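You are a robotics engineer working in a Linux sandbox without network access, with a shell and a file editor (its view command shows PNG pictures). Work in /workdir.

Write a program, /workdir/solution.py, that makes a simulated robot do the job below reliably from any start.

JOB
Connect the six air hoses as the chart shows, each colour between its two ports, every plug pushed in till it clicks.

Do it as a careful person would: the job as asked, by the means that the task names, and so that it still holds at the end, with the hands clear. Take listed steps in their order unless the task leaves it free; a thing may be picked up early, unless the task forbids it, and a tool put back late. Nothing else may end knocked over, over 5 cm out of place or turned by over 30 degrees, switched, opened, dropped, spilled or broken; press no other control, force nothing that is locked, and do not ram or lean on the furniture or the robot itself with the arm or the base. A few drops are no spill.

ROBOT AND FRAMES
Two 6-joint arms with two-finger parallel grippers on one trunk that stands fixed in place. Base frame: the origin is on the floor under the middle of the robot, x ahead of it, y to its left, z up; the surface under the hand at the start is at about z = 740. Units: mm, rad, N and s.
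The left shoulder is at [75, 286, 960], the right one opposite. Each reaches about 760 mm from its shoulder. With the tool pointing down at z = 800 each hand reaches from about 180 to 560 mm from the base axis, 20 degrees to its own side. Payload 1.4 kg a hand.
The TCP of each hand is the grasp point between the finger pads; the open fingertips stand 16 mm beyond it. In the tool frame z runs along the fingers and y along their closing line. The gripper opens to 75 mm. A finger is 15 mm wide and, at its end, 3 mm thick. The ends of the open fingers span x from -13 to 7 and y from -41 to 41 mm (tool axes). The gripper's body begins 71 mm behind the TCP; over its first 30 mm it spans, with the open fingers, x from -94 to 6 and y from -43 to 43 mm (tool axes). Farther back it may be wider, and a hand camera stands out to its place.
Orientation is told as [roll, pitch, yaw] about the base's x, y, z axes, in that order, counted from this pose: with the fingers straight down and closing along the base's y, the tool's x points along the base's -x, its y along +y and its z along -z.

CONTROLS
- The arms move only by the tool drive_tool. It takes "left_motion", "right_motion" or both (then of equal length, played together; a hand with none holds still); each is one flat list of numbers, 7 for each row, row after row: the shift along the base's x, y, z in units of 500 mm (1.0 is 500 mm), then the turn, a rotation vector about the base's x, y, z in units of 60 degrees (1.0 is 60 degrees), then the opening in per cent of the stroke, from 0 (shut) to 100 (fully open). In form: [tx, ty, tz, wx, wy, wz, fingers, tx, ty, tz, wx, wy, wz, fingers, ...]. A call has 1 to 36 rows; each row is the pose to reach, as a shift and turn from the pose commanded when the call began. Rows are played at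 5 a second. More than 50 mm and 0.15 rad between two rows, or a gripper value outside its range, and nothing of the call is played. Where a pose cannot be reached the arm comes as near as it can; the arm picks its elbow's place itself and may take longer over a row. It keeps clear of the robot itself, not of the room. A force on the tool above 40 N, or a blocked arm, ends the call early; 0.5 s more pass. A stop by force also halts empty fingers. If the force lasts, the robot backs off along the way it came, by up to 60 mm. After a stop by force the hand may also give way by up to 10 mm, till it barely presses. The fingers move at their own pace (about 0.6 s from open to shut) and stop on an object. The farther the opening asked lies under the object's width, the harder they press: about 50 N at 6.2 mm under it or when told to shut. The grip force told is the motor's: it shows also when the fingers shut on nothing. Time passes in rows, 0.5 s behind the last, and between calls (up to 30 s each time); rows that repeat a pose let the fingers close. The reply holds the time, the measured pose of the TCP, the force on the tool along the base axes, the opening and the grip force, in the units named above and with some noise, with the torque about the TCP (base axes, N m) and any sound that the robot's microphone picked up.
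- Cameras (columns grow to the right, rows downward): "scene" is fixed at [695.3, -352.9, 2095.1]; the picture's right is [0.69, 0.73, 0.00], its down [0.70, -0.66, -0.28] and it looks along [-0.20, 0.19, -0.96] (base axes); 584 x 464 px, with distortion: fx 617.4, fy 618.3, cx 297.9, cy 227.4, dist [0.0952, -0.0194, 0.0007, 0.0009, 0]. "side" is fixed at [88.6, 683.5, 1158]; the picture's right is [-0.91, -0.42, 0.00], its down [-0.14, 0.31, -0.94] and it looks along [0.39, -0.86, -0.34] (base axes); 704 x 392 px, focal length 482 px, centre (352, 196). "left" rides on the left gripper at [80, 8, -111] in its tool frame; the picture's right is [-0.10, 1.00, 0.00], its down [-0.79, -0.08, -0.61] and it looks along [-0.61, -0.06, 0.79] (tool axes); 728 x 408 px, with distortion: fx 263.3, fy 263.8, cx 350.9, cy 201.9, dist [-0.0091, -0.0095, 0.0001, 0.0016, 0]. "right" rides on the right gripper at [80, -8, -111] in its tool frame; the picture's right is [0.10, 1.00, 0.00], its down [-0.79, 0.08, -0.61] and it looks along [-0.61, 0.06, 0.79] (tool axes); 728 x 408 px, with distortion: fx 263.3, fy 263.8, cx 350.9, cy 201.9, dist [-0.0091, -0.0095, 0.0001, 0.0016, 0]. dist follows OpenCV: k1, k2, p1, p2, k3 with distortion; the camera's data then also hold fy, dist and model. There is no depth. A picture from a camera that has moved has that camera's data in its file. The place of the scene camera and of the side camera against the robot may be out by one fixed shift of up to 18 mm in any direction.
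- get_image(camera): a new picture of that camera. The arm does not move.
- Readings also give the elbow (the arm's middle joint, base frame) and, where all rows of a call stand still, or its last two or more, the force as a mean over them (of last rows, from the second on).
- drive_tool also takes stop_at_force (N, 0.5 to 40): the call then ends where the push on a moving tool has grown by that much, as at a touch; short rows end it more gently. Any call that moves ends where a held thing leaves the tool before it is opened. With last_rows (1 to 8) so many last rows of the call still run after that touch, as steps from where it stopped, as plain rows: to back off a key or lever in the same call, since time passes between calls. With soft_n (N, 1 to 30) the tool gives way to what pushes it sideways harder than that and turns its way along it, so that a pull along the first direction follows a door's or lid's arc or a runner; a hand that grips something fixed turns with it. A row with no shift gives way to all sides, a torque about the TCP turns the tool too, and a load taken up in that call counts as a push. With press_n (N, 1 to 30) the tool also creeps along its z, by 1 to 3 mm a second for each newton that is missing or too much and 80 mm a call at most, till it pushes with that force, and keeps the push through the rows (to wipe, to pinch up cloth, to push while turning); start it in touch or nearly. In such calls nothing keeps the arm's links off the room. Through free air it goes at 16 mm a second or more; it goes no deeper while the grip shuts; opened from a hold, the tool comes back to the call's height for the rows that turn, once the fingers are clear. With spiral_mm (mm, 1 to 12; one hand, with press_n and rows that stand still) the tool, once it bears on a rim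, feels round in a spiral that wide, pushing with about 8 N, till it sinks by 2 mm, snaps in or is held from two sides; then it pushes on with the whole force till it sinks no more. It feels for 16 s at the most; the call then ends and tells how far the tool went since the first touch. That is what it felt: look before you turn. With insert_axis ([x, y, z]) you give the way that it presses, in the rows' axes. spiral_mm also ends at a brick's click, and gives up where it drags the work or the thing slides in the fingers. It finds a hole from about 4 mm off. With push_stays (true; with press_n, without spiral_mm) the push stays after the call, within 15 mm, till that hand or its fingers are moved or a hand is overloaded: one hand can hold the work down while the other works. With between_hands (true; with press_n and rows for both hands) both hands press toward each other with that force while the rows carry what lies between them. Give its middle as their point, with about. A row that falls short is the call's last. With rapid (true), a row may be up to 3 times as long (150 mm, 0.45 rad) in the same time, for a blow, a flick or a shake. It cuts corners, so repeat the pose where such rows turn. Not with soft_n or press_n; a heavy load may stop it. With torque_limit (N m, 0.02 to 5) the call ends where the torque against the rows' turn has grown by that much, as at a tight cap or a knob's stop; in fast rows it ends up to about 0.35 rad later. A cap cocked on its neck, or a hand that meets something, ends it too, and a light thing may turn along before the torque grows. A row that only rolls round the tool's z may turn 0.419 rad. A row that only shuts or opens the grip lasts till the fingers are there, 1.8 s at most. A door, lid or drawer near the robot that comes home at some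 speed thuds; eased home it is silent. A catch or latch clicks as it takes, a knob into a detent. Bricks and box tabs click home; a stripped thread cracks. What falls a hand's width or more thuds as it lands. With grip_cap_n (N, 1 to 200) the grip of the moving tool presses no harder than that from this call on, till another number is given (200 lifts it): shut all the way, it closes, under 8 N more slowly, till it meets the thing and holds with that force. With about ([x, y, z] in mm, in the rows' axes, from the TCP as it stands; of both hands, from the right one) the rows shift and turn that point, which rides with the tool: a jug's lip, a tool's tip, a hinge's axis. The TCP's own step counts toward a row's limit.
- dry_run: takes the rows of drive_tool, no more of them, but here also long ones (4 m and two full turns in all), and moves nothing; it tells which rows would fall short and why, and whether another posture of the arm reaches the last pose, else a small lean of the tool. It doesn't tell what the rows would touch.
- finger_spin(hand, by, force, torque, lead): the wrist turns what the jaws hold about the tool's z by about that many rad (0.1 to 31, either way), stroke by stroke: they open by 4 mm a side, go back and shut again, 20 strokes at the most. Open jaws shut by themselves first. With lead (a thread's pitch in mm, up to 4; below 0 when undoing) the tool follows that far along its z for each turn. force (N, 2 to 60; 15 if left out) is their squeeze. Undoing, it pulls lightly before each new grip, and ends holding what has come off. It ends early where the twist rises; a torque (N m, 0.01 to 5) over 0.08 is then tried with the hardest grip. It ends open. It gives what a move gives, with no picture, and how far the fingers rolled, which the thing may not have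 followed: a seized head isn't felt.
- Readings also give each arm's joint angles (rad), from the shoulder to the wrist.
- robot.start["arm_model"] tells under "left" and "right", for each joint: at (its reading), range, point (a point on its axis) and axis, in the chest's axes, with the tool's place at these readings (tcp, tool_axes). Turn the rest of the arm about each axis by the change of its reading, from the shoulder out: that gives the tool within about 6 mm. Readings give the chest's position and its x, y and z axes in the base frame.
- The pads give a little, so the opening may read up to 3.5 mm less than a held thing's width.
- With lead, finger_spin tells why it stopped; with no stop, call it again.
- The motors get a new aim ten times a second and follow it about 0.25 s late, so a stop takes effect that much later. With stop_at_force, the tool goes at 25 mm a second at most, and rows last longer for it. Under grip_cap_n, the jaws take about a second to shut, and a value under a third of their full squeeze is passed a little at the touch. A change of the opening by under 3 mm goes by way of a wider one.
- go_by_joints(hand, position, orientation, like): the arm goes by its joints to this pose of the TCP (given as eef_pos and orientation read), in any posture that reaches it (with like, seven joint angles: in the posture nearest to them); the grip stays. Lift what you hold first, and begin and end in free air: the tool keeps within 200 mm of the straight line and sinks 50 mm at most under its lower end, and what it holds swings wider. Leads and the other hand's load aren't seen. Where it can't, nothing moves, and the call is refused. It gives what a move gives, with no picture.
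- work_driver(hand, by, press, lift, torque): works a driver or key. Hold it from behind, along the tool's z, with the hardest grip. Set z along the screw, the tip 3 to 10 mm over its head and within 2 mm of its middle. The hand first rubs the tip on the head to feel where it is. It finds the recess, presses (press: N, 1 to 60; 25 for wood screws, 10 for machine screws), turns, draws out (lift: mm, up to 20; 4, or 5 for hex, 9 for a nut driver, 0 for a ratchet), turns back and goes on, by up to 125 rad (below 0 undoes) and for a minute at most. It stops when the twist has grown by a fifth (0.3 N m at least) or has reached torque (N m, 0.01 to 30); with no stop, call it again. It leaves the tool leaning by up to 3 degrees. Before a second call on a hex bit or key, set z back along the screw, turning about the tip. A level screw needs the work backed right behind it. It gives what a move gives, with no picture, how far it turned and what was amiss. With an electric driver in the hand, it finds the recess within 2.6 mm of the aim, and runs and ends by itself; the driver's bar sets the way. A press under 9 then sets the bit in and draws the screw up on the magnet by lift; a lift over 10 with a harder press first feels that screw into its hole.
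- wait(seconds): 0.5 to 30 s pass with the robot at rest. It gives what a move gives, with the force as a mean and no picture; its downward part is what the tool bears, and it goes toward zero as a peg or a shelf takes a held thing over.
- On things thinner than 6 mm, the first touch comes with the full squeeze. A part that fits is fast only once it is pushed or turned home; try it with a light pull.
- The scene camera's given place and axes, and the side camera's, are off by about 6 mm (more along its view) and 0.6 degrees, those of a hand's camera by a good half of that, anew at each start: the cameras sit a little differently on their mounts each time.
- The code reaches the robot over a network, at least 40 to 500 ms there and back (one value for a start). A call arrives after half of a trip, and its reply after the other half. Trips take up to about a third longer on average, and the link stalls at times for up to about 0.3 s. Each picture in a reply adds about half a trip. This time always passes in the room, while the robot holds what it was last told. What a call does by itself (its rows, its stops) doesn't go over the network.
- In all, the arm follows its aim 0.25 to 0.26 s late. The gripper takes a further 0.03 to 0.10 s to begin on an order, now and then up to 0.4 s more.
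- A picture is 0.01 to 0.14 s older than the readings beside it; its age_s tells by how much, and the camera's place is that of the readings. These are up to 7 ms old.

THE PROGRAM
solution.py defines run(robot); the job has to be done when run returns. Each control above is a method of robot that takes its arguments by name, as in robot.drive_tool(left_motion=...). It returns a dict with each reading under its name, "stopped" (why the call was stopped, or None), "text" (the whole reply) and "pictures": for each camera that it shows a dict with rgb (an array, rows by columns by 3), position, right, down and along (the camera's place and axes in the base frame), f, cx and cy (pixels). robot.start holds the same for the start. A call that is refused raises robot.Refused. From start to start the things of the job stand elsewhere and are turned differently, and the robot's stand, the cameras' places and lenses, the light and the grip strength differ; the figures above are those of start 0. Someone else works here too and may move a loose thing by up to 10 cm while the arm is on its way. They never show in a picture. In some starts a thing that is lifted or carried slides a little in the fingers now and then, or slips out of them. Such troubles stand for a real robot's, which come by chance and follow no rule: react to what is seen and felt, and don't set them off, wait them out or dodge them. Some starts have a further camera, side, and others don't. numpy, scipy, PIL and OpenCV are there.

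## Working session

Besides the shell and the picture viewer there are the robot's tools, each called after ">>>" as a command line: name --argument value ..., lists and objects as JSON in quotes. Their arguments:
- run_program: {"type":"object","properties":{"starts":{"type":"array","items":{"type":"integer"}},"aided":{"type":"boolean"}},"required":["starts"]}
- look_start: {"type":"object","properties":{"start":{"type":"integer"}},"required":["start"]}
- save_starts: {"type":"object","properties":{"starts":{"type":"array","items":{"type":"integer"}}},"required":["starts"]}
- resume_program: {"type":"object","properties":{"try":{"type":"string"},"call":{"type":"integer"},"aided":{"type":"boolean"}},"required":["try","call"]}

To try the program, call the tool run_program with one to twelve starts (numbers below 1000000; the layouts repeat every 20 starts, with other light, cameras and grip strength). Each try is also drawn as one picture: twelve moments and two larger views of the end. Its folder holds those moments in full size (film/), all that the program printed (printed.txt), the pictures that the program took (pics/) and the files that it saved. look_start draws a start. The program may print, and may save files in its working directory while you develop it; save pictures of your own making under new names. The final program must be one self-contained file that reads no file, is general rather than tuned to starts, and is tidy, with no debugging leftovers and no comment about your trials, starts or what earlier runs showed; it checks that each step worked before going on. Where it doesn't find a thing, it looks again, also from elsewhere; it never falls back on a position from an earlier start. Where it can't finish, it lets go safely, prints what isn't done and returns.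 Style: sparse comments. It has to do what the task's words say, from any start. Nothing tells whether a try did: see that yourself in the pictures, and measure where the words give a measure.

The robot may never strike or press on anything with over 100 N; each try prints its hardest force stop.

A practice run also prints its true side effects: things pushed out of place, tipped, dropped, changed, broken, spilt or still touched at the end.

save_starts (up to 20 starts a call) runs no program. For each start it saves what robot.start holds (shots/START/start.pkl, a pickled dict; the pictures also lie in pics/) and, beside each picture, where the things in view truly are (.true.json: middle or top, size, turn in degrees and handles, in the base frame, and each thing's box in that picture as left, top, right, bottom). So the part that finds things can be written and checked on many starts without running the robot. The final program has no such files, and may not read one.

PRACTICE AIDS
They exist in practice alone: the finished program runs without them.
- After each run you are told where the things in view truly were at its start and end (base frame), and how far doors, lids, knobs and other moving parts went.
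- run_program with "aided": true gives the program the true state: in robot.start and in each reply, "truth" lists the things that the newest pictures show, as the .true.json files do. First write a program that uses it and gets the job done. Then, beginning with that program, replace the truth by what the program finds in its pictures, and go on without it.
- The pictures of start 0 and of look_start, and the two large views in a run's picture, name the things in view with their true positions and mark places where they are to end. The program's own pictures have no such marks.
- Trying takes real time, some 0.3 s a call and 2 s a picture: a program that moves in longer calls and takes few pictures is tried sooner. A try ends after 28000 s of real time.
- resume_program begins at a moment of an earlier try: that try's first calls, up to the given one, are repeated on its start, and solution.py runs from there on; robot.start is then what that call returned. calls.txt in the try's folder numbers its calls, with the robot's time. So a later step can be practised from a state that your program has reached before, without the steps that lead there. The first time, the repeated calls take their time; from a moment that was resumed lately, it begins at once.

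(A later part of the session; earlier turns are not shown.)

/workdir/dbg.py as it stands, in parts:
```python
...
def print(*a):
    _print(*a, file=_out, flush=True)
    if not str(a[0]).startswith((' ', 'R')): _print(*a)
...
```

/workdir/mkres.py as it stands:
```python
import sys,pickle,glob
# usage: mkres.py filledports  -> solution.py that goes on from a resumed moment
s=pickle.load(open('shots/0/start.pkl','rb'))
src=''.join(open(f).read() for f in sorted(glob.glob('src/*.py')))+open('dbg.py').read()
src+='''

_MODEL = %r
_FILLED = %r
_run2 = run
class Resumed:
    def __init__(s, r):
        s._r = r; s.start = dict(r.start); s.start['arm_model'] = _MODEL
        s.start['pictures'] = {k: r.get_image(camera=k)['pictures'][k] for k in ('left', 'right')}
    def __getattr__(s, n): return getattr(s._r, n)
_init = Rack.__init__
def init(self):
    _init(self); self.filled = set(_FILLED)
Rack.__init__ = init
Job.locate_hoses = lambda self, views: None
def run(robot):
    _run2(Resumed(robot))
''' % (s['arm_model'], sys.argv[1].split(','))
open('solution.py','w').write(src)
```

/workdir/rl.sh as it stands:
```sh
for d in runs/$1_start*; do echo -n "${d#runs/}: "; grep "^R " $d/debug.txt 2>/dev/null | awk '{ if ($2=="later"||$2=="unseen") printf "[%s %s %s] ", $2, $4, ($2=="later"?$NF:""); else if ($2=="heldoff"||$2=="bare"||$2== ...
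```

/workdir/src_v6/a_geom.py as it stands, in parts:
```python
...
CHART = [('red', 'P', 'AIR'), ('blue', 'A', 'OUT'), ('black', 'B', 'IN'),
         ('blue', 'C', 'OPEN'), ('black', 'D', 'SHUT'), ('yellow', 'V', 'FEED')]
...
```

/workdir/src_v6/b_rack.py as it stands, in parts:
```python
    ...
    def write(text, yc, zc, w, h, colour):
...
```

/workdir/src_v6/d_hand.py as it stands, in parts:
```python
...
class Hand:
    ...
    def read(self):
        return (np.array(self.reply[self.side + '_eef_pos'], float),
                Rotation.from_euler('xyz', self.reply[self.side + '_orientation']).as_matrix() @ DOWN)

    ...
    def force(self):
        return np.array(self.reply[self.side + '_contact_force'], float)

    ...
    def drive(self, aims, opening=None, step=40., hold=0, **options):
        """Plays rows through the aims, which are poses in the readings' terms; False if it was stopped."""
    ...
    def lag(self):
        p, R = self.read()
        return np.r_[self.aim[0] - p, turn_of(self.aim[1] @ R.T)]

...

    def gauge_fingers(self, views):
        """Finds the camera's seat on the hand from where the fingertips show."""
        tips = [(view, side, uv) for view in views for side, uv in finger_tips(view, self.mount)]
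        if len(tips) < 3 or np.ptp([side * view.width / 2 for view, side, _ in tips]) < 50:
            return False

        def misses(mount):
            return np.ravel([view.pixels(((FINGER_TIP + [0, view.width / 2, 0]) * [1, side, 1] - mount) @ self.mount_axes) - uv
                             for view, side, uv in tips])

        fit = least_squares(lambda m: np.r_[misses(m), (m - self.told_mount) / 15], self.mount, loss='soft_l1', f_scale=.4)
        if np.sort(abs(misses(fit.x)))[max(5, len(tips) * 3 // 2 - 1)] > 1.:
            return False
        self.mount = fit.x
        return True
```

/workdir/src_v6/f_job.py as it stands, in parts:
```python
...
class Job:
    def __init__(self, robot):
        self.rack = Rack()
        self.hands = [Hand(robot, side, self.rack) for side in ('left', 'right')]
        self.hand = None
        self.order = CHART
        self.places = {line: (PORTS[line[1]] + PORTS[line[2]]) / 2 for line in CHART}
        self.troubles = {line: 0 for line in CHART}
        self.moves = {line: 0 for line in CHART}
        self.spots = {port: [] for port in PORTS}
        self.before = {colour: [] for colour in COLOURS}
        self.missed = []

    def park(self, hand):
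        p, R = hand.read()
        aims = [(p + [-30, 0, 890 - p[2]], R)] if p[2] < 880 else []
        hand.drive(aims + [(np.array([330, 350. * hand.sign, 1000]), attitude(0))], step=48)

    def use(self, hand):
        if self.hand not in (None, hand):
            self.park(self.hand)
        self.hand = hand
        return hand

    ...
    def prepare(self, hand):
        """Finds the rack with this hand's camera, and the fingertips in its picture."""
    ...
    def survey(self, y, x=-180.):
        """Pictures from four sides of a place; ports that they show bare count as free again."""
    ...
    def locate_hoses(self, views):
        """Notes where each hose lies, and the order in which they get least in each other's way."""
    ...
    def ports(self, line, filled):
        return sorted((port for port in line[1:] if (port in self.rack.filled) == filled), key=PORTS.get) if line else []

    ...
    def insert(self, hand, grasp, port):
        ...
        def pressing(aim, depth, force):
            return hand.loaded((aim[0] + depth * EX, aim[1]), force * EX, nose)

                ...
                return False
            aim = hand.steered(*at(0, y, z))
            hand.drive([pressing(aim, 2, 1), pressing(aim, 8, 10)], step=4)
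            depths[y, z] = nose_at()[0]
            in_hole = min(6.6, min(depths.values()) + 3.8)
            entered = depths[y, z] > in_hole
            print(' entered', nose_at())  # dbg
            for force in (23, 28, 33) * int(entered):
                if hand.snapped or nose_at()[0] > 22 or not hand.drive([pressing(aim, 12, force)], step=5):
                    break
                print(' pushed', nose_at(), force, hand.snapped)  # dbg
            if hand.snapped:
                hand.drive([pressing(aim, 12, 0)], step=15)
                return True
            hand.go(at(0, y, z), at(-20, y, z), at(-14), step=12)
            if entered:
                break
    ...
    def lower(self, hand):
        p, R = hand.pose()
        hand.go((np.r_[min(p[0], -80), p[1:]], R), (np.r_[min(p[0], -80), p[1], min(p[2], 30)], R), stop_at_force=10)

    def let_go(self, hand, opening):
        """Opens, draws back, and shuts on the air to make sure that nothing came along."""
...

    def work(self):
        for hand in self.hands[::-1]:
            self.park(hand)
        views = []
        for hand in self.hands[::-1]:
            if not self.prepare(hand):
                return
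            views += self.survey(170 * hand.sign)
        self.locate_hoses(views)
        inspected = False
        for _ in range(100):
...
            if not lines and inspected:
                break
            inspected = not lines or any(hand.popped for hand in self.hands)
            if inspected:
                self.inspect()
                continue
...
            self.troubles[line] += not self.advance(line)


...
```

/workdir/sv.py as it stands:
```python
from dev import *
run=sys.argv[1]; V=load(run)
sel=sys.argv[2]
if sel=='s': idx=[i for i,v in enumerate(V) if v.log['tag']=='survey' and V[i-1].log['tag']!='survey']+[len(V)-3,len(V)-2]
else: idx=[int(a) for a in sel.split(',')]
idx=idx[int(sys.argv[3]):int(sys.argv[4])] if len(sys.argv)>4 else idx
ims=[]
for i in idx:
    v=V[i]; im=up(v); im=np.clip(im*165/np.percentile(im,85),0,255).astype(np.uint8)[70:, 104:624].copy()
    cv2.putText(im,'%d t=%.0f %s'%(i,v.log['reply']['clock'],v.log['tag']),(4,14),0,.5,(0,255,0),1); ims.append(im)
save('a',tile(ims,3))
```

```bash
cd /workdir && for f in runs/0*_start*/debug.txt; do grep -B1 -A1 -E "^ pushed .* 33 (True|False)" $f | grep -v "^--" | sed "s|^|${f:5:12} |" | cut -c1-170; done; python - <<'EOF'
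import re,glob,numpy as np
rows=[]
for f in glob.glob('/workdir/runs/0*_start*/debug.txt'):
    L=[l for l in open(f) if l.startswith('  drive')]
    for i,l in enumerate(L[:-1]):
        m=re.search(r'lag \[(.*?)\] \[(.*?)\] F \[(.*?)\]',l)
        if not m: continue
        a,b,F=(np.array(x.split(),float) for x in m.groups())
        if np.linalg.norm(a)>84 and "'step': 5" in l:
            m2=re.search(r'lag \[(.*?)\] \[(.*?)\] F \[(.*?)\]',L[i+1])
            rows.append((np.linalg.norm(a).round(1),np.radians(np.linalg.norm(b)).round(3),F.tolist(),f[14:26],' '.join(m2[1].split()),' '.join(m2[3].split())))
for r in sorted(rows)[-14:]: print(*r)
EOF
```

```text
007_start1/d   drive call 464 t=699.2 right at [-19.21 -94.28  49.8 ] [ -1.2  -26.8    0.75] lag [86.    7.37 54.43] [  3.43 -22.34  -4.27] F [-24.5  -0.5   1.6] w 12.5 5
007_start1/d  pushed [17.79 -4.34 -5.67] 33 False
007_start1/d   drive call 465 t=702.7 right at [-54.15 -90.77  51.63] [ -0.63 -27.82   0.49] lag [2.89 0.76 3.19] [ 0.56 -0.19 -0.19] F [-2.5 -1.6  1.2] w 12.5 51.1 {'ste
007_start11/   drive call 167 t=205.1 left at [-17.89  59.13  52.76] [  1.23 -26.97  -1.35] lag [87.57 -5.5  40.52] [ -4.08 -22.52   7.1 ] F [-30.4   2.5  10.2] w 12.5 53
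007_start11/  pushed [19.03  4.8  -2.07] 33 True
007_start11/   drive call 168 t=207.1 left at [-26.69  53.33  52.28] [ -0.57 -27.36  -0.37] lag [ 4.82 -4.52  1.93] [-1.18 -1.02  0.82] F [ 4.2 -3.3  3.8] w 12.5 53.9 {'s
012_start41/   drive call 116 t=159.4 right at [-17.4  -22.98  60.  ] [ -1.79 -27.96   0.86] lag [79.45  6.34 41.08] [  3.69 -20.58  -5.5 ] F [-28.4  -1.5   6.1] w 12.5 5
012_start41/  pushed [20.3  -5.2   6.26] 33 True
012_start41/   drive call 117 t=161.5 right at [-24.53 -17.71  58.71] [  0.18 -28.1    0.2 ] lag [-1.13  1.67 -0.33] [ 0.22  0.17 -0.33] F [ 4.   2.2 -1.1] w 12.5 51.0 {'
014_start61/   drive call 373 t=481.9 right at [-18.84 -22.74  59.1 ] [ -1.83 -27.68   1.07] lag [79.94  4.74 39.83] [  3.5  -20.69  -5.59] F [-29.6  -1.2   7.1] w 12.5 5
014_start61/  pushed [19.7  -4.86  4.84] 33 True
014_start61/   drive call 374 t=484.0 right at [-26.02 -17.52  57.82] [  0.25 -28.15   0.06] lag [-0.95 -0.08 -1.07] [-0.08  0.47 -0.14] F [4.3 1.8 1. ] w 12.5 51.4 {'ste
015_start100   drive call 508 t=729.8 right at [-16.74 -94.39  52.31] [ -2.06 -27.97   0.6 ] lag [86.36 17.69 47.84] [  5.44 -22.46  -2.25] F [-20.5  -2.5  12.1] w 12.8 5
015_start100  pushed [20.68 -4.92 -1.93] 33 True
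015_start100   drive call 509 t=732.4 right at [-34.74 -92.15  31.6 ] [ -2.97 -23.54   3.1 ] lag [11.95 12.83 22.36] [ 5.34 -5.13 -2.19] F [ 6.6 -1.  29.9] w 12.8 50.3 {'
015_start81/   drive call 85 t=123.6 right at [-25.47 -24.27  49.28] [ -2.23 -25.72   1.91] lag [88.62  7.23 46.64] [  3.93 -23.02  -5.98] F [-33.3  -3.2   9.2] w 12.2 50
015_start81/  pushed [13.12 -6.02 -6.74] 33 False
015_start81/   drive call 86 t=126.9 right at [-53.96 -20.57  54.95] [ -0.08 -28.01   0.37] lag [ 0.95  2.6  -0.36] [ 0.09  0.   -0.34] F [-2.4 -2.9  0. ] w 12.2 51.1 {'s
85.8 0.36 [-28.7, -1.6, 7.5] 006_start1/d -4.4 -1.2 -3. -2.6 -1.3 -1.
86.1 0.36 [-21.2, 1.6, 8.6] 006_start1/d -1.1 -0. -2. -1.8 -0.5 0.6
86.3 0.362 [-21.6, 2.0, 12.0] 006_start1/d -3.5 1.3 -2.1 -1.7 -2.3 0.4
88.0 0.348 [-21.1, -0.9, -1.4] 007_start1/d 86. 7.37 54.43 -24.5 -0.5 1.6
88.2 0.357 [-20.5, -1.6, 13.5] 015_start100 86.36 17.69 47.84 -20.5 -2.5 12.1
89.4 0.379 [-29.6, -1.2, 7.1] 014_start61/ -0.95 -0.08 -1.07 4.3 1.8 1.
89.7 0.377 [-28.4, -1.5, 6.1] 012_start41/ -1.13 1.67 -0.33 4. 2.2 -1.1
90.8 0.378 [-33.1, 2.7, 10.4] 006_start9/d -22. 3. 1.8 5. 1.7 -12.5
91.7 0.367 [-22.4, -0.5, 15.7] 009_start24/ 0. 0. 0. -0.8 -0.5 5.2
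94.3 0.398 [-19.6, 2.9, 5.8] 006_start1/d -2.6 -0.6 -1.7 -1.6 -1.4 -0.6
96.6 0.418 [-30.4, 2.5, 10.2] 007_start11/ 4.82 -4.52 1.93 4.2 -3.3 3.8
100.3 0.405 [-20.5, -2.5, 12.1] 015_start100 11.95 12.83 22.36 6.6 -1. 29.9
100.4 0.421 [-33.3, -3.2, 9.2] 015_start81/ 0.95 2.6 -0.36 -2.4 -2.9 0.
102.0 0.401 [-24.5, -0.5, 1.6] 007_start1/d 2.89 0.76 3.19 -2.5 -1.6 1.2
```

```bash
cd /workdir && cat > solution.py <<'EOF'
import numpy as np
def run(robot):
    print(robot.start['text'])
    for k in range(6):
        r = robot.drive_tool(right_motion=[-15/500, 0, -7.5/500, 0, 3/60, 0, 0] * 2)
        print(k, r['right_eef_pos'], r['right_orientation'], r['right_contact_force'], r['stopped'])
        print([l for l in r['text'].splitlines() if not l.startswith(('left_', 'right_', 'chest', 'clock'))])
EOF
```

```text
(no output)
```

>>> resume_program --try "015_start100" --call 508

```text
start 100: the program ran to its end; ended at 737 s after 6 calls; force stops 0; side effects: air yellow hose5 a is still touched; picture: runs/016_start100/film.png
truly, at the start (base frame, mm): red air hose middle [322.0, 211.0, 744.0]; red hose plug middle [418.0, 152.0, 747.0], turned -104.0 degrees; red hose plug middle [434.0, 220.0, 747.0], turned -104.0 degrees; blue air hose middle [301.0, 8.0, 745.0]; blue hose plug middle [398.0, -40.0, 759.0], turned -95.0 degrees; blue hose plug middle [415.0, 42.0, 747.0], turned -89.0 degrees; black air hose middle [391.0, -68.0, 749.0]; black hose plug middle [484.0, -34.0, 749.0], turned 96.0 degrees; black hose plug middle [471.0, -1.0, 747.0], turned 141.0 degrees; blue air hose middle [359.0, -74.0, 747.0]; blue hose plug middle [463.0, -109.0, 747.0], turned -127.0 degrees; blue hose plug middle [432.0, -156.0, 747.0], turned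 -120.0 degrees; black air hose middle [293.0, -281.0, 744.0]; black hose plug middle [393.0, -232.0, 747.0], turned -80.0 degrees; black hose plug middle [402.0, -285.0, 747.0], turned -75.0 degrees; yellow air hose middle [282.0, -355.0, 745.0]
truly, at the end (base frame, mm): red air hose middle [439.0, 96.0, 774.0]; red hose plug middle [534.0, -10.0, 785.0], turned -91.0 degrees; red hose plug middle [534.0, 200.0, 785.0], turned -90.0 degrees; blue air hose middle [435.0, 46.0, 769.0]; blue hose plug middle [534.0, -46.0, 785.0], turned -91.0 degrees; blue hose plug middle [534.0, 135.0, 785.0], turned -89.0 degrees; black air hose middle [422.0, -8.0, 756.0]; black hose plug middle [534.0, 55.0, 785.0], turned 90.0 degrees; black hose plug middle [512.0, -86.0, 748.0], turned 82.0 degrees; blue air hose middle [454.0, -210.0, 769.0]; blue hose plug middle [534.0, -119.0, 785.0], turned -89.0 degrees; blue hose plug middle [534.0, -333.0, 785.0], turned -96.0 degrees; black air hose middle [432.0, -191.0, 769.0]; black hose plug middle [534.0, -154.0, 785.0], turned -89.0 degrees; black hose plug middle [534.0, -255.0, 784.0], turned -90.0 degrees; yellow air hose middle [408.0, -247.0, 758.0]
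clock: 729.8
left_eef_pos: [331.0, 348.5, 996.4]
left_orientation: [0.004, 0.005, 0.003]
left_contact_force: [0.0, -0.7, 0.0]
left_torque: [0.01, -0.04, 0.02]
left_gripper_width: 0.0
left_finger_force: 34.8
left_joint angles: [-0.152, 0.183, 0.0, 1.56, 1.401, 1.574, -0.148]
left_elbow: [126.9, 309.9, 1220.1]
right_eef_pos: [528.7, -189.6, 796.8]
right_orientation: [-0.023, -0.509, 0.009]
right_contact_force: [-21.2, -1.3, 12.8]
right_torque: [-0.02, 0.04, 0.05]
right_gripper_width: 12.8
right_finger_force: 50.4
right_joint angles: [0.26, 0.705, 0.0, 1.656, 0.288, 1.714, 0.222]
right_elbow: [245.1, -251.0, 1161.0]
right joints allow a turn about the tool's z of: [1.745, -2.269]
chest position: [-0.5, -0.0, 960.0]
chest axes: [[1.0, 0.0, 0.0008], [0.0, 1.0, 0.0], [-0.0008, 0.0, 1.0]]
heard: snap
0 [521.7, -187.6, 794.9] [-0.022, -0.489, 0.023] [1.3, 0.1, 5.6] None
["right joints allow a turn about the tool's z of: [1.745, -2.269]"]
1 [519.7, -186.5, 793.1] [-0.017, -0.494, 0.016] [0.7, -1.3, 5.8] None
["right joints allow a turn about the tool's z of: [1.745, -2.269]"]
2 [518.0, -185.8, 791.1] [-0.014, -0.497, 0.009] [0.7, -1.6, 11.3] None
["right joints allow a turn about the tool's z of: [1.745, -2.269]"]
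3 [515.8, -186.0, 787.2] [-0.014, -0.492, 0.007] [1.2, -1.3, 17.3] None
["right joints allow a turn about the tool's z of: [1.745, -2.443]"]
4 [513.5, -185.7, 783.7] [-0.017, -0.49, 0.005] [3.2, -2.7, 21.4] None
["right joints allow a turn about the tool's z of: [1.745, -2.443]"]
5 [511.1, -185.7, 778.4] [-0.021, -0.492, 0.0] [4.5, -3.7, 21.7] None
["right joints allow a turn about the tool's z of: [1.745, -2.443]"]
```

```bash
cd /workdir && cat > solution.py <<'EOF'
import numpy as np
def run(robot):
    p0 = np.array(robot.start['right_eef_pos']); o0 = np.array(robot.start['right_orientation'])
    print(robot.start['right_contact_force'], robot.start['right_torque'])
    for k in range(2):
        r = robot.drive_tool(right_motion=[0, 0, 0, 0, 0, 0, 0] * 2)
        print(k, r['right_eef_pos'], r['right_orientation'], r['right_contact_force'], r['right_torque'], r['stopped'])
    rows = [[-200 / 500 * k / 10, 0, 60 / 500 * k / 10, 0, 22 / 60 * k / 10, 0, 50] for k in range(1, 11)]
    r = robot.drive_tool(right_motion=np.ravel(rows).tolist())
    print(r['stopped'], 'command was at', np.array(r['right_eef_pos']) - p0 + [200, 0, -60], np.degrees(np.array(r['right_orientation']) - o0) - [0, 22, 0])
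EOF
```

```text
(no output)
```

>>> resume_program --try "015_start100" --call 508

```text
start 100: the program ran to its end; ended at 735 s after 3 calls; force stops 0; side effects: none; picture: runs/017_start100/film.png
truly, at the start (base frame, mm): red air hose middle [322.0, 211.0, 744.0]; red hose plug middle [418.0, 152.0, 747.0], turned -104.0 degrees; red hose plug middle [434.0, 220.0, 747.0], turned -104.0 degrees; blue air hose middle [301.0, 8.0, 745.0]; blue hose plug middle [398.0, -40.0, 759.0], turned -95.0 degrees; blue hose plug middle [415.0, 42.0, 747.0], turned -89.0 degrees; black air hose middle [391.0, -68.0, 749.0]; black hose plug middle [484.0, -34.0, 749.0], turned 96.0 degrees; black hose plug middle [471.0, -1.0, 747.0], turned 141.0 degrees; blue air hose middle [359.0, -74.0, 747.0]; blue hose plug middle [463.0, -109.0, 747.0], turned -127.0 degrees; blue hose plug middle [432.0, -156.0, 747.0], turned -120.0 degrees; black air hose middle [293.0, -281.0, 744.0]; black hose plug middle [393.0, -232.0, 747.0], turned -80.0 degrees; black hose plug middle [402.0, -285.0, 747.0], turned -75.0 degrees; yellow air hose middle [282.0, -355.0, 745.0]
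truly, at the end (base frame, mm): red air hose middle [439.0, 96.0, 774.0]; red hose plug middle [534.0, -10.0, 785.0], turned -91.0 degrees; red hose plug middle [534.0, 200.0, 785.0], turned -90.0 degrees; blue air hose middle [435.0, 46.0, 769.0]; blue hose plug middle [534.0, -46.0, 785.0], turned -91.0 degrees; blue hose plug middle [534.0, 135.0, 785.0], turned -89.0 degrees; black air hose middle [422.0, -8.0, 756.0]; black hose plug middle [534.0, 55.0, 785.0], turned 90.0 degrees; black hose plug middle [512.0, -86.0, 748.0], turned 82.0 degrees; blue air hose middle [453.0, -211.0, 770.0]; blue hose plug middle [534.0, -119.0, 785.0], turned -89.0 degrees; blue hose plug middle [534.0, -333.0, 785.0], turned -96.0 degrees; black air hose middle [431.0, -191.0, 770.0]; black hose plug middle [534.0, -154.0, 785.0], turned -89.0 degrees; black hose plug middle [534.0, -255.0, 784.0], turned -90.0 degrees; yellow air hose middle [407.0, -248.0, 759.0]
[-21.2, -1.3, 12.8] [-0.02, 0.04, 0.05]
0 [523.3, -189.7, 795.9] [-0.025, -0.485, 0.019] [0.1, 1.5, 2.0] [-0.03, 0.02, 0.13] None
1 [523.3, -189.7, 795.9] [-0.025, -0.485, 0.019] [0.2, 0.4, 2.0] [-0.02, -0.03, 0.13] None
None command was at [ 1.1 -0.7  0. ] [ 0.         -0.39949112  0.        ]
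```

```bash
cd /workdir && python - <<'EOF'
def sub(path, old, new):
    s = open(path).read()
    assert s.count(old) == 1, (path, old, s.count(old))
    open(path, 'w').write(s.replace(old, new))
sub('src/d_hand.py', '''    def gauge_fingers(self, views):
''', '''    def push(self, aim):
        """Pushes ahead. The robot may drop an aim that leads very far, which shows as the force going."""
        if not self.drive([aim], step=5):
            return False
        here = self.read()
        if np.linalg.norm(self.lag()[:3]) > 85 and self.drive([self.aim]) and self.force[0] > -10:
            print('R dropped aim')  # dbg
            self.aim = here
        return True

    def gauge_fingers(self, views):
''')
sub('src/f_job.py', "not hand.drive([pressing(aim, 12, force)], step=5):", "not hand.push(pressing(aim, 12, force)):")
EOF
sed -i 's/\$2=="heldoff"||/$2=="dropped"||$2=="heldoff"||/' rl.sh
python fl.py 015_start81 141 full | tail -26 | cut -c1-200; python fl.py 015_start90 356 | tail -5 | cut -c1-250;  python fl.py 015_start118 415 | cut -c1-200;  python fl.py 015_start95 381 | cut -c1-200
```

```text
  look 29 call 76 right marks 6 tcp [ -27.42 -264.31   49.15] [ 15.47 -23.38 -65.12] slack [-0.34  0.17  1.19] [ 0.24 -0.11 -0.05] cpu 0.1
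 width 12.2
 nose [-29.98   0.    26.7 ]
  drive call 77 t=112.5 right at [-55.39 -18.27  56.33] [ -0.17 -28.1   -0.01] lag [ 1.51  0.26 -1.96] [0.09 0.12 0.11] F [-3.2 -2.2  0.6] w 12.2 51.1 {'step': 25}  
  look 30 call 78 right marks 28 tcp [-54.68 -19.37  54.48] [ -0.76 -28.49   0.49] slack [ 0.09 -0.48 -0.83] [-0.2  -0.37  0.11] cpu 0.2
  drive call 79 t=113.9 right at [-46.35 -17.47  53.35] [ -0.42 -28.2    0.02] lag [ 0.87 -0.3  -1.02] [0.47 0.33 0.29] F [0.9 0.7 0.1] w 12.2 51.0 {'step': 4}  
  drive call 80 t=114.9 right at [-41.37 -19.19  54.06] [  0.35 -27.96  -0.1 ] lag [ 0.22  0.97 -0.57] [0.2  0.28 0.21] F [-3.3 -1.3  0.3] w 12.2 51.0 {'step': 3}  
  look 31 call 81 right marks 23 tcp [-41.38 -19.22  53.98] [  0.28 -28.09   0.04] slack [ 0.02 -0.54 -0.68] [-0.21 -0.45  0.12] cpu 0.2
 nose at [-2.35 -1.15 -0.07]
  drive call 82 t=118.0 right at [-31.02 -19.07  56.95] [ -0.69 -26.98   0.29] lag [27.33  2.15 10.14] [ 1.34 -7.   -1.6 ] F [-12.2  -1.8   1.1] w 12.2 50.8 {'step': 4}  
 entered [ 7.81 -1.19  1.76]
  drive call 83 t=120.5 right at [-27.68 -22.21  55.9 ] [ -1.47 -26.2    0.79] lag [63.27  4.98 27.7 ] [  2.65 -16.04  -3.88] F [-24.2  -1.6   5.6] w 12.2 50.7 {'step': 5}  
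 pushed [11.01 -4.36  0.19] 23 False
  drive call 84 t=122.0 right at [-26.52 -23.07  53.9 ] [ -1.84 -26.11   1.46] lag [75.97  5.9  35.57] [  3.28 -19.41  -5.02] F [-18.7   3.5   7.3] w 12.2 50.8 {'step': 5}  
 pushed [12.15 -4.95 -1.87] 28 False
  drive call 85 t=123.6 right at [-25.47 -24.27  49.28] [ -2.23 -25.72   1.91] lag [88.62  7.23 46.64] [  3.93 -23.02  -5.98] F [-33.3  -3.2   9.2] w 12.2 50.7 {'step': 5}  
 pushed [13.12 -6.02 -6.74] 33 False
  drive call 86 t=126.9 right at [-53.96 -20.57  54.95] [ -0.08 -28.01   0.37] lag [ 0.95  2.6  -0.36] [ 0.09  0.   -0.34] F [-2.4 -2.9  0. ] w 12.2 51.1 {'step': 12}  
 spot [-74.   -60.95   7.     0.72   0.  ]
  drive call 87 t=134.9 right at [-86.06 -71.79  31.2 ] [ -0.23 -27.78  41.08] lag [ 0.92  0.98 -0.62] [ 0.26 -0.03  0.52] F [-2.   0.4  0.7] w 12.2 50.8 {'step': 25, 'stop_at_force': 14}  
  drive call 88 t=136.1 right at [-85.13 -70.76  20.33] [  0.38 -28.03  41.46] lag [ 0.65  0.81 -2.02] [ 0.04 -0.25  0.32] F [-3.7 -2.5  6.9] w 12.2 50.8 {'step': 6.0}  
  drive call 89 t=138.1 right at [-84.43 -70.37  21.4 ] [  0.32 -28.08  41.52] lag [-0.05  0.41 -3.12] [ 0.03 -0.17  0.29] F [-0.4 -0.1 -0.2] w 42.3 0.0 {'opening': 42, 'hold': 1}  
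  drive call 90 t=139.8 right at [-123.04  -69.65  139.41] [  0.34 -27.98  41.77] lag [-1.4  -0.75  0.61] [ 0.06 -0.09 -0.27] F [ 0.2  0.1 -1.3] w 42.3 0.2 {'step': 30}  
  drive call 91 t=141.0 right at [-123.44  -69.42  140.5 ] [  0.46 -28.15  41.54] lag [-1.   -0.95 -0.49] [-0.13 -0.04 -0.09] F [ 3.1  1.1 -0.6] w 0.0 39.0 {'opening': 0, 'hold': 1}  
R C r cost 1.5 connect  FAILED t=141 
   looks [23, 24, 25, 26, 27, 28, 29, 30, 31]
 nose at [-5.32  1.43  5.91]
 entered [ 3.23 -1.18  5.4 ]
 spot [ -98. -227.    7.   -1.    0.]
R OPEN r cost 0.0 connect  FAILED t=356 
   looks [59, 60, 61, 62, 63, 64, 65, 66, 67, 68, 69, 70, 71, 72, 73, 74, 75, 76, 77]
 loose [array([-79.5 , -36.43,   7.  ,   0.67,   0.  ,   0.5 ])]
 mate 0.2524348157247247 [-79.5  -36.43   7.     0.67   0.  ] 0.5015867930603484
 plan D True right part [-79.5  -36.43   7.     0.67   0.  ] score 0.50 cost 4.0 met 3.2 hit 0.0 in 0.9 -10 28.0 0 24 0 False entry [ 7.47 -9.39  0.  ]
 exit [ -7.57 -29.03   0.  ]
 refit [-79.61 -36.62   7.     0.62   0.  ] 0.66
 refit [-80.06 -33.18   7.     0.73   0.  ] 0.56
 beside [ 6.51 -1.33 17.14]
R D r cost 4.0 connect MISSED FAILED t=415 
   looks [95, 96, 97, 98, 99, 100]
 loose []
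 mate 0.3121186792055993 [-52.17 -69.69  30.03   5.49  -0.26] 0.48860875042892293
 plan B True left part [-52.17 -69.69  30.03   5.49  -0.26] score 0.49 cost 13.6 met 8.4 hit 0.4 in 0.8 -13 34 0 21 -3 False entry [-8.48  0.07  0.  ]
 plan B False right part [-174.1    67.69   30.1    -1.53    0.  ] score 0.00 cost 17.5 met 0.2 hit 0.0 in 0.0 -7 12 0 21 0 True entry [0. 0. 0.]
 exit [-50.76  17.41   0.  ]
 refit [-51.63 -69.81  30.46   5.46  -0.27] 0.61
 refit [-53.41 -65.39  30.33   5.59  -0.28] 0.54
 beside [-0.94 -4.01 15.51]
 short [-0.11 -2.56  4.37] [-1.9 -1.4  4.8]
 width 0.0
R B l cost 13.6 connect MISSED FAILED t=381 
   looks [77, 78, 79, 80, 81, 82, 83]
```

```bash
cd /workdir && python - <<'EOF'
def sub(path, old, new):
    s = open(path).read()
    assert s.count(old) == 1, (path, old, s.count(old))
    open(path, 'w').write(s.replace(old, new))
F='src/f_job.py'
sub(F, '''        self.hand = None
''', '''        self.hand = self.hands[1]
        self.faults = robot.Refused, ValueError
''')
sub(F, '''        if self.hand not in (None, hand):
''', '''        if hand is not self.hand:
''')
s=open(F).read()
a=s.index('    def work(self):')
s=s[:a]+'''    def attempt(self, step, *args):
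        """Takes a step; if it breaks off, puts down what is held."""
        try:
            return step(*args)
        except self.faults as fault:
            print('A step broke off:', fault)
            if self.hand.opening < 3 < self.hand.width:
                self.lower(self.hand)
            self.let_go(self.hand, 42)
            return False

    def begin(self):
        for hand in self.hands[::-1]:
            self.park(hand)
        views = []
        for hand in self.hands[::-1]:
            if not self.prepare(hand):
                print('The %s hand cannot find the rack.' % hand.side)
                return False
            views += self.survey(170 * hand.sign)
        self.locate_hoses(views)
        return True

    def connect_all(self):
        """Finishes a begun hose first, puts a troublesome one off for a while, and inspects at the end."""
        inspected = False
        for _ in range(100):
            lines = [line for line in self.order if self.ports(line, False) and self.troubles[line] < 20]
            if not lines and inspected:
                break
            inspected = not lines or any(hand.popped for hand in self.hands)
            if inspected:
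                self.attempt(self.inspect)
                continue
            line = min(lines, key=lambda line: self.troubles[line] // 3 - 1.5 * len(self.ports(line, True)))
            if not self.attempt(self.advance, line):
                self.troubles[line] += 1


def run(robot):
    job = Job(robot)
    if any(job.attempt(job.begin) for _ in range(2)):
        job.connect_all()
    job.park(job.hand)
    for colour, *ports in CHART:
        for port in ports:
            if port not in job.rack.filled:
                print('Not done: no %s plug is in port %s.' % (colour, port))
'''
open(F,'w').write(s)
EOF
python mkres.py SHUT,D,OPEN,C,IN,B,AIR,P; grep -n "call 36[89] \|call 370 " runs/014_start60/debug.txt | cut -c1-120
```

```text
524:  drive call 368 t=551.8 left at [-92.74  92.89 143.49] [  0.59 -27.01  -0.79] lag [ 2.92 -3.04 -3.2 ] [-0.52 -1.17 
525:  drive call 369 t=553.2 left at [-93.61  93.18 143.9 ] [  1.   -27.02  -0.86] lag [ 3.82 -3.34 -3.5 ] [-0.88 -1.17 
527:  drive call 370 t=555.7 left at [-215.65  452.79  266.14] [ 2.15  2.8  -0.24] lag [ 4.3 -2.6 -2.5] [-0.8  -0.69  0.
```

>>> resume_program --try "014_start60" --call 370

```text
start 60: the program ran to its end; ended at 904 s after 232 calls; force stops 0; side effects: none; picture: runs/018_start60/film.png
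truly, at the start (base frame, mm): red air hose middle [322.0, 211.0, 744.0]; red hose plug middle [418.0, 152.0, 747.0], turned -104.0 degrees; red hose plug middle [434.0, 220.0, 747.0], turned -104.0 degrees; blue air hose middle [301.0, 8.0, 745.0]; blue hose plug middle [398.0, -40.0, 759.0], turned -95.0 degrees; blue hose plug middle [415.0, 42.0, 747.0], turned -89.0 degrees; black air hose middle [391.0, -68.0, 749.0]; black hose plug middle [484.0, -34.0, 749.0], turned 96.0 degrees; black hose plug middle [471.0, -1.0, 747.0], turned 141.0 degrees; blue air hose middle [359.0, -74.0, 747.0]; blue hose plug middle [463.0, -109.0, 747.0], turned -127.0 degrees; blue hose plug middle [432.0, -156.0, 747.0], turned -120.0 degrees; black air hose middle [293.0, -281.0, 744.0]; black hose plug middle [393.0, -232.0, 747.0], turned -80.0 degrees; black hose plug middle [402.0, -285.0, 747.0], turned -75.0 degrees; yellow air hose middle [282.0, -355.0, 745.0]
truly, at the end (base frame, mm): red air hose middle [440.0, 97.0, 771.0]; red hose plug middle [533.0, -9.0, 785.0], turned -93.0 degrees; red hose plug middle [534.0, 200.0, 785.0], turned -89.0 degrees; blue air hose middle [436.0, 47.0, 769.0]; blue hose plug middle [534.0, -46.0, 785.0], turned -91.0 degrees; blue hose plug middle [534.0, 135.0, 785.0], turned -89.0 degrees; black air hose middle [432.0, -18.0, 772.0]; black hose plug middle [534.0, 55.0, 784.0], turned 90.0 degrees; black hose plug middle [534.0, -82.0, 785.0], turned 90.0 degrees; blue air hose middle [464.0, -202.0, 778.0]; blue hose plug middle [533.0, -118.0, 784.0], turned -90.0 degrees; blue hose plug middle [533.0, -333.0, 785.0], turned -98.0 degrees; black air hose middle [438.0, -175.0, 779.0]; black hose plug middle [534.0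, -154.0, 785.0], turned -91.0 degrees; black hose plug middle [534.0, -255.0, 784.0], turned -90.0 degrees; yellow air hose middle [442.0, -294.0, 766.0]
```

```bash
cd /workdir && bash rl.sh 018; grep -E "^R|^ (plan|mate|nose|entered|pushed)" runs/018_start60/debug.txt | cut -c1-180 | tail -32; python sv.py 018_start60 s 1 12
```

```text
018_start60: mv-OUT:6.0@641 OUT:0.0 A:3.6?@713 mv-A:11.3@752 A:-0.0 [heldoff -1.55]] V:0.0 FEED:2.7 
 entered [8.71 1.33 0.47]
 pushed [16.86  2.72  0.77] 23 True
R OUT l cost 0.0 connect  in t=683 
 mate 0.28145764993076966 [-72.68 102.16   7.    -0.66   0.  ] 0.46228012722686723
 plan A True right part [-72.68 102.16   7.    -0.66   0.  ] score 0.46 cost 3.6 met 1.8 hit 0.0 in 1.2 -10 34 0 24 0 False entry [7.39 9.45 0.  ]
R A r cost 3.6 connect MISSED FAILED t=713 
 mate 0.2581010071430549 [-69.7  103.59   7.    -0.65   0.  ] 0.48482025157027725
 plan A True right part [-69.7  103.59   7.    -0.65   0.  ] score 0.48 cost 11.4 met 3.7 hit 0.0 in 1.1 -10 34 0 24 0 False entry [7.22 9.59 0.  ]
 plan A False left part [-175.1   180.34    7.     -0.51    0.  ] score 0.00 cost 11.3 met 0.1 hit 0.0 in 0.0 -7 28.0 0 21 0 False entry [0. 0. 0.]
R A l cost 11.3 move   t=752 
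 mate 0.11978129692536757 [-99.83  73.15   7.    -0.89   0.  ] 0.780745890324999
 plan A True right part [-99.83  73.15   7.    -0.89   0.  ] score 0.78 cost -0.0 met 0.0 hit 0.0 in -0.0 -10 28.0 0 24 0 False entry [0. 0. 0.]
 nose [-27.3    0.    26.56]
 nose at [-4.7  -1.15 -0.85]
 entered [ 7.72 -1.21  0.75]
 pushed [16.09 -3.02  1.32] 23 True
R A r cost -0.0 connect  in t=796 
 plan FEED True right part [-170.88 -274.04    7.     -1.65    0.  ] score 0.88 cost 0.0 met 0.0 hit 0.0 in 0.0 -10 28.0 0 24 0 False entry [0. 0. 0.]
 plan V True right part [ -95.64 -279.78    9.12   -1.48   -0.22] score 0.88 cost 0.0 met 0.0 hit 0.0 in 0.0 -10 28.0 0 24 0 False entry [0. 0. 0.]
 nose [-28.36   0.    25.62]
R heldoff [-17.27 -12.09  -1.55]
 nose at [-4.35  0.78 -0.36]
 entered [ 8.86 -0.07 -0.11]
 pushed [17.42 -3.4   0.09] 23 True
R V r cost 0.0 connect  in t=839 
 mate 0.26606243055445933 [-133.24 -247.45    7.     -1.02    0.  ] 0.901677582708185
 plan FEED True right part [-133.24 -247.45    7.     -1.02    0.  ] score 0.90 cost 2.7 met 0.8 hit 0.0 in 1.0 -10 28.0 0 21 -3 False entry [10.21  6.3   0.  ]
 nose [-28.14   0.    26.28]
 nose at [-3.87  0.75 -1.16]
 entered [8.75 1.62 1.29]
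 pushed [16.81  1.87  1.37] 23 True
R FEED r cost 2.7 connect  in t=882 
```

View /workdir/v/a.png

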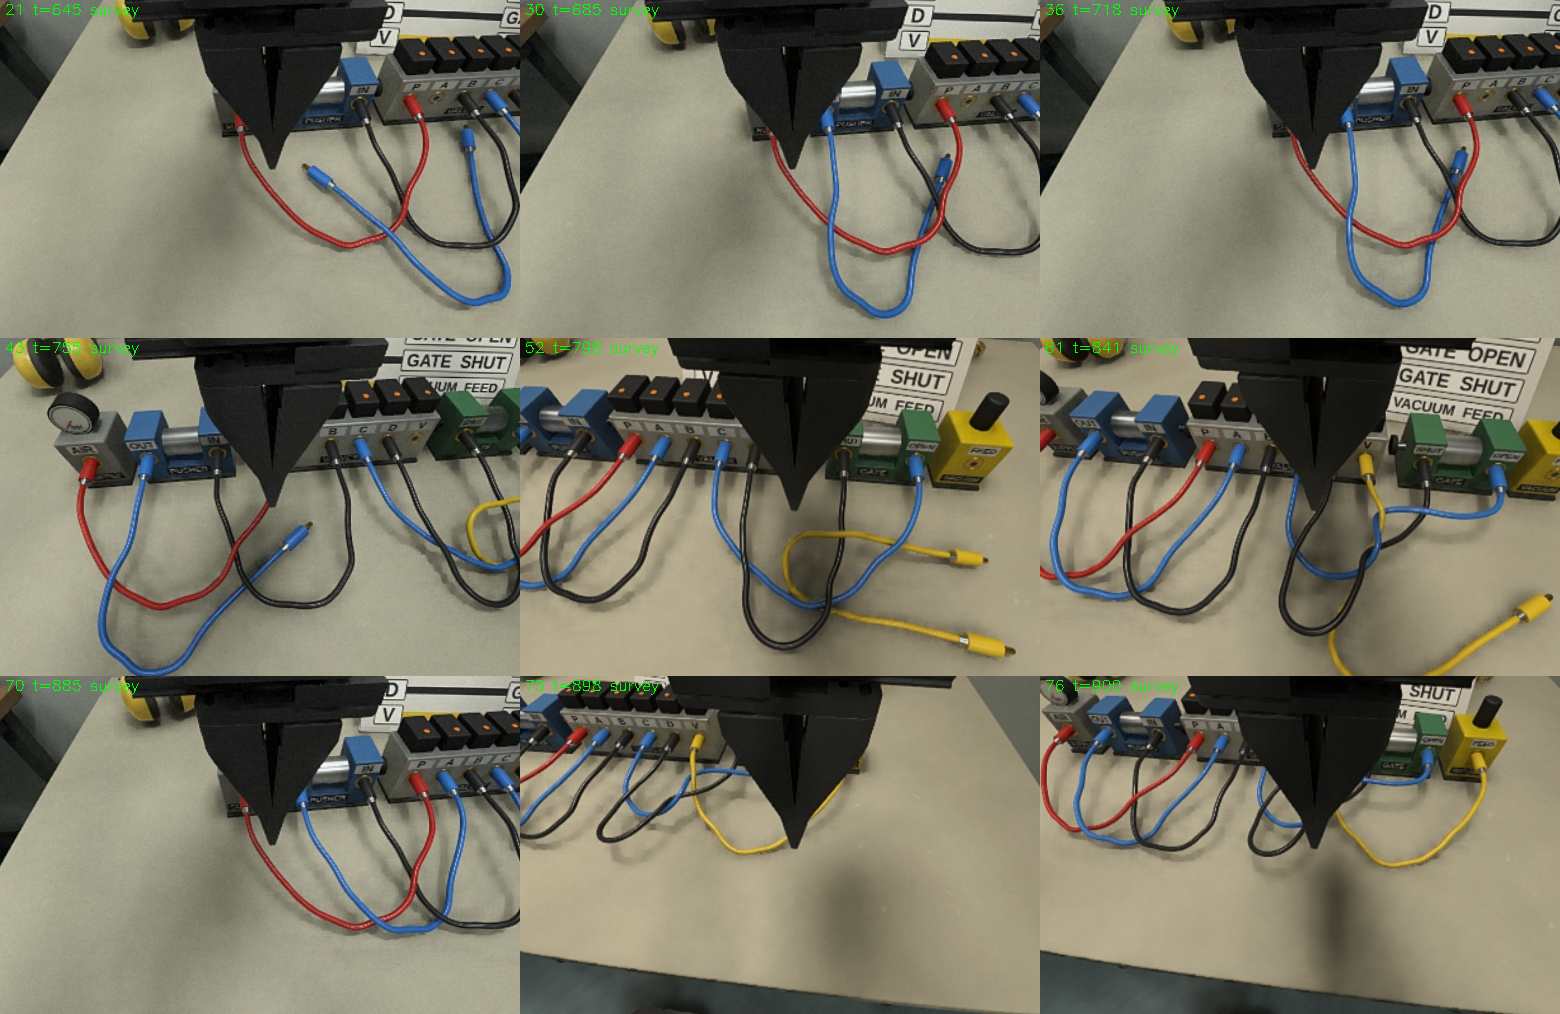

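```bash
cd /workdir && cat src/*.py dbg.py > solution.py && rm -rf src_v7 && cp -r src src_v7 && df -h /workdir | tail -1
```

```text
/dev/vda        252G   11G   71G  14% /
```

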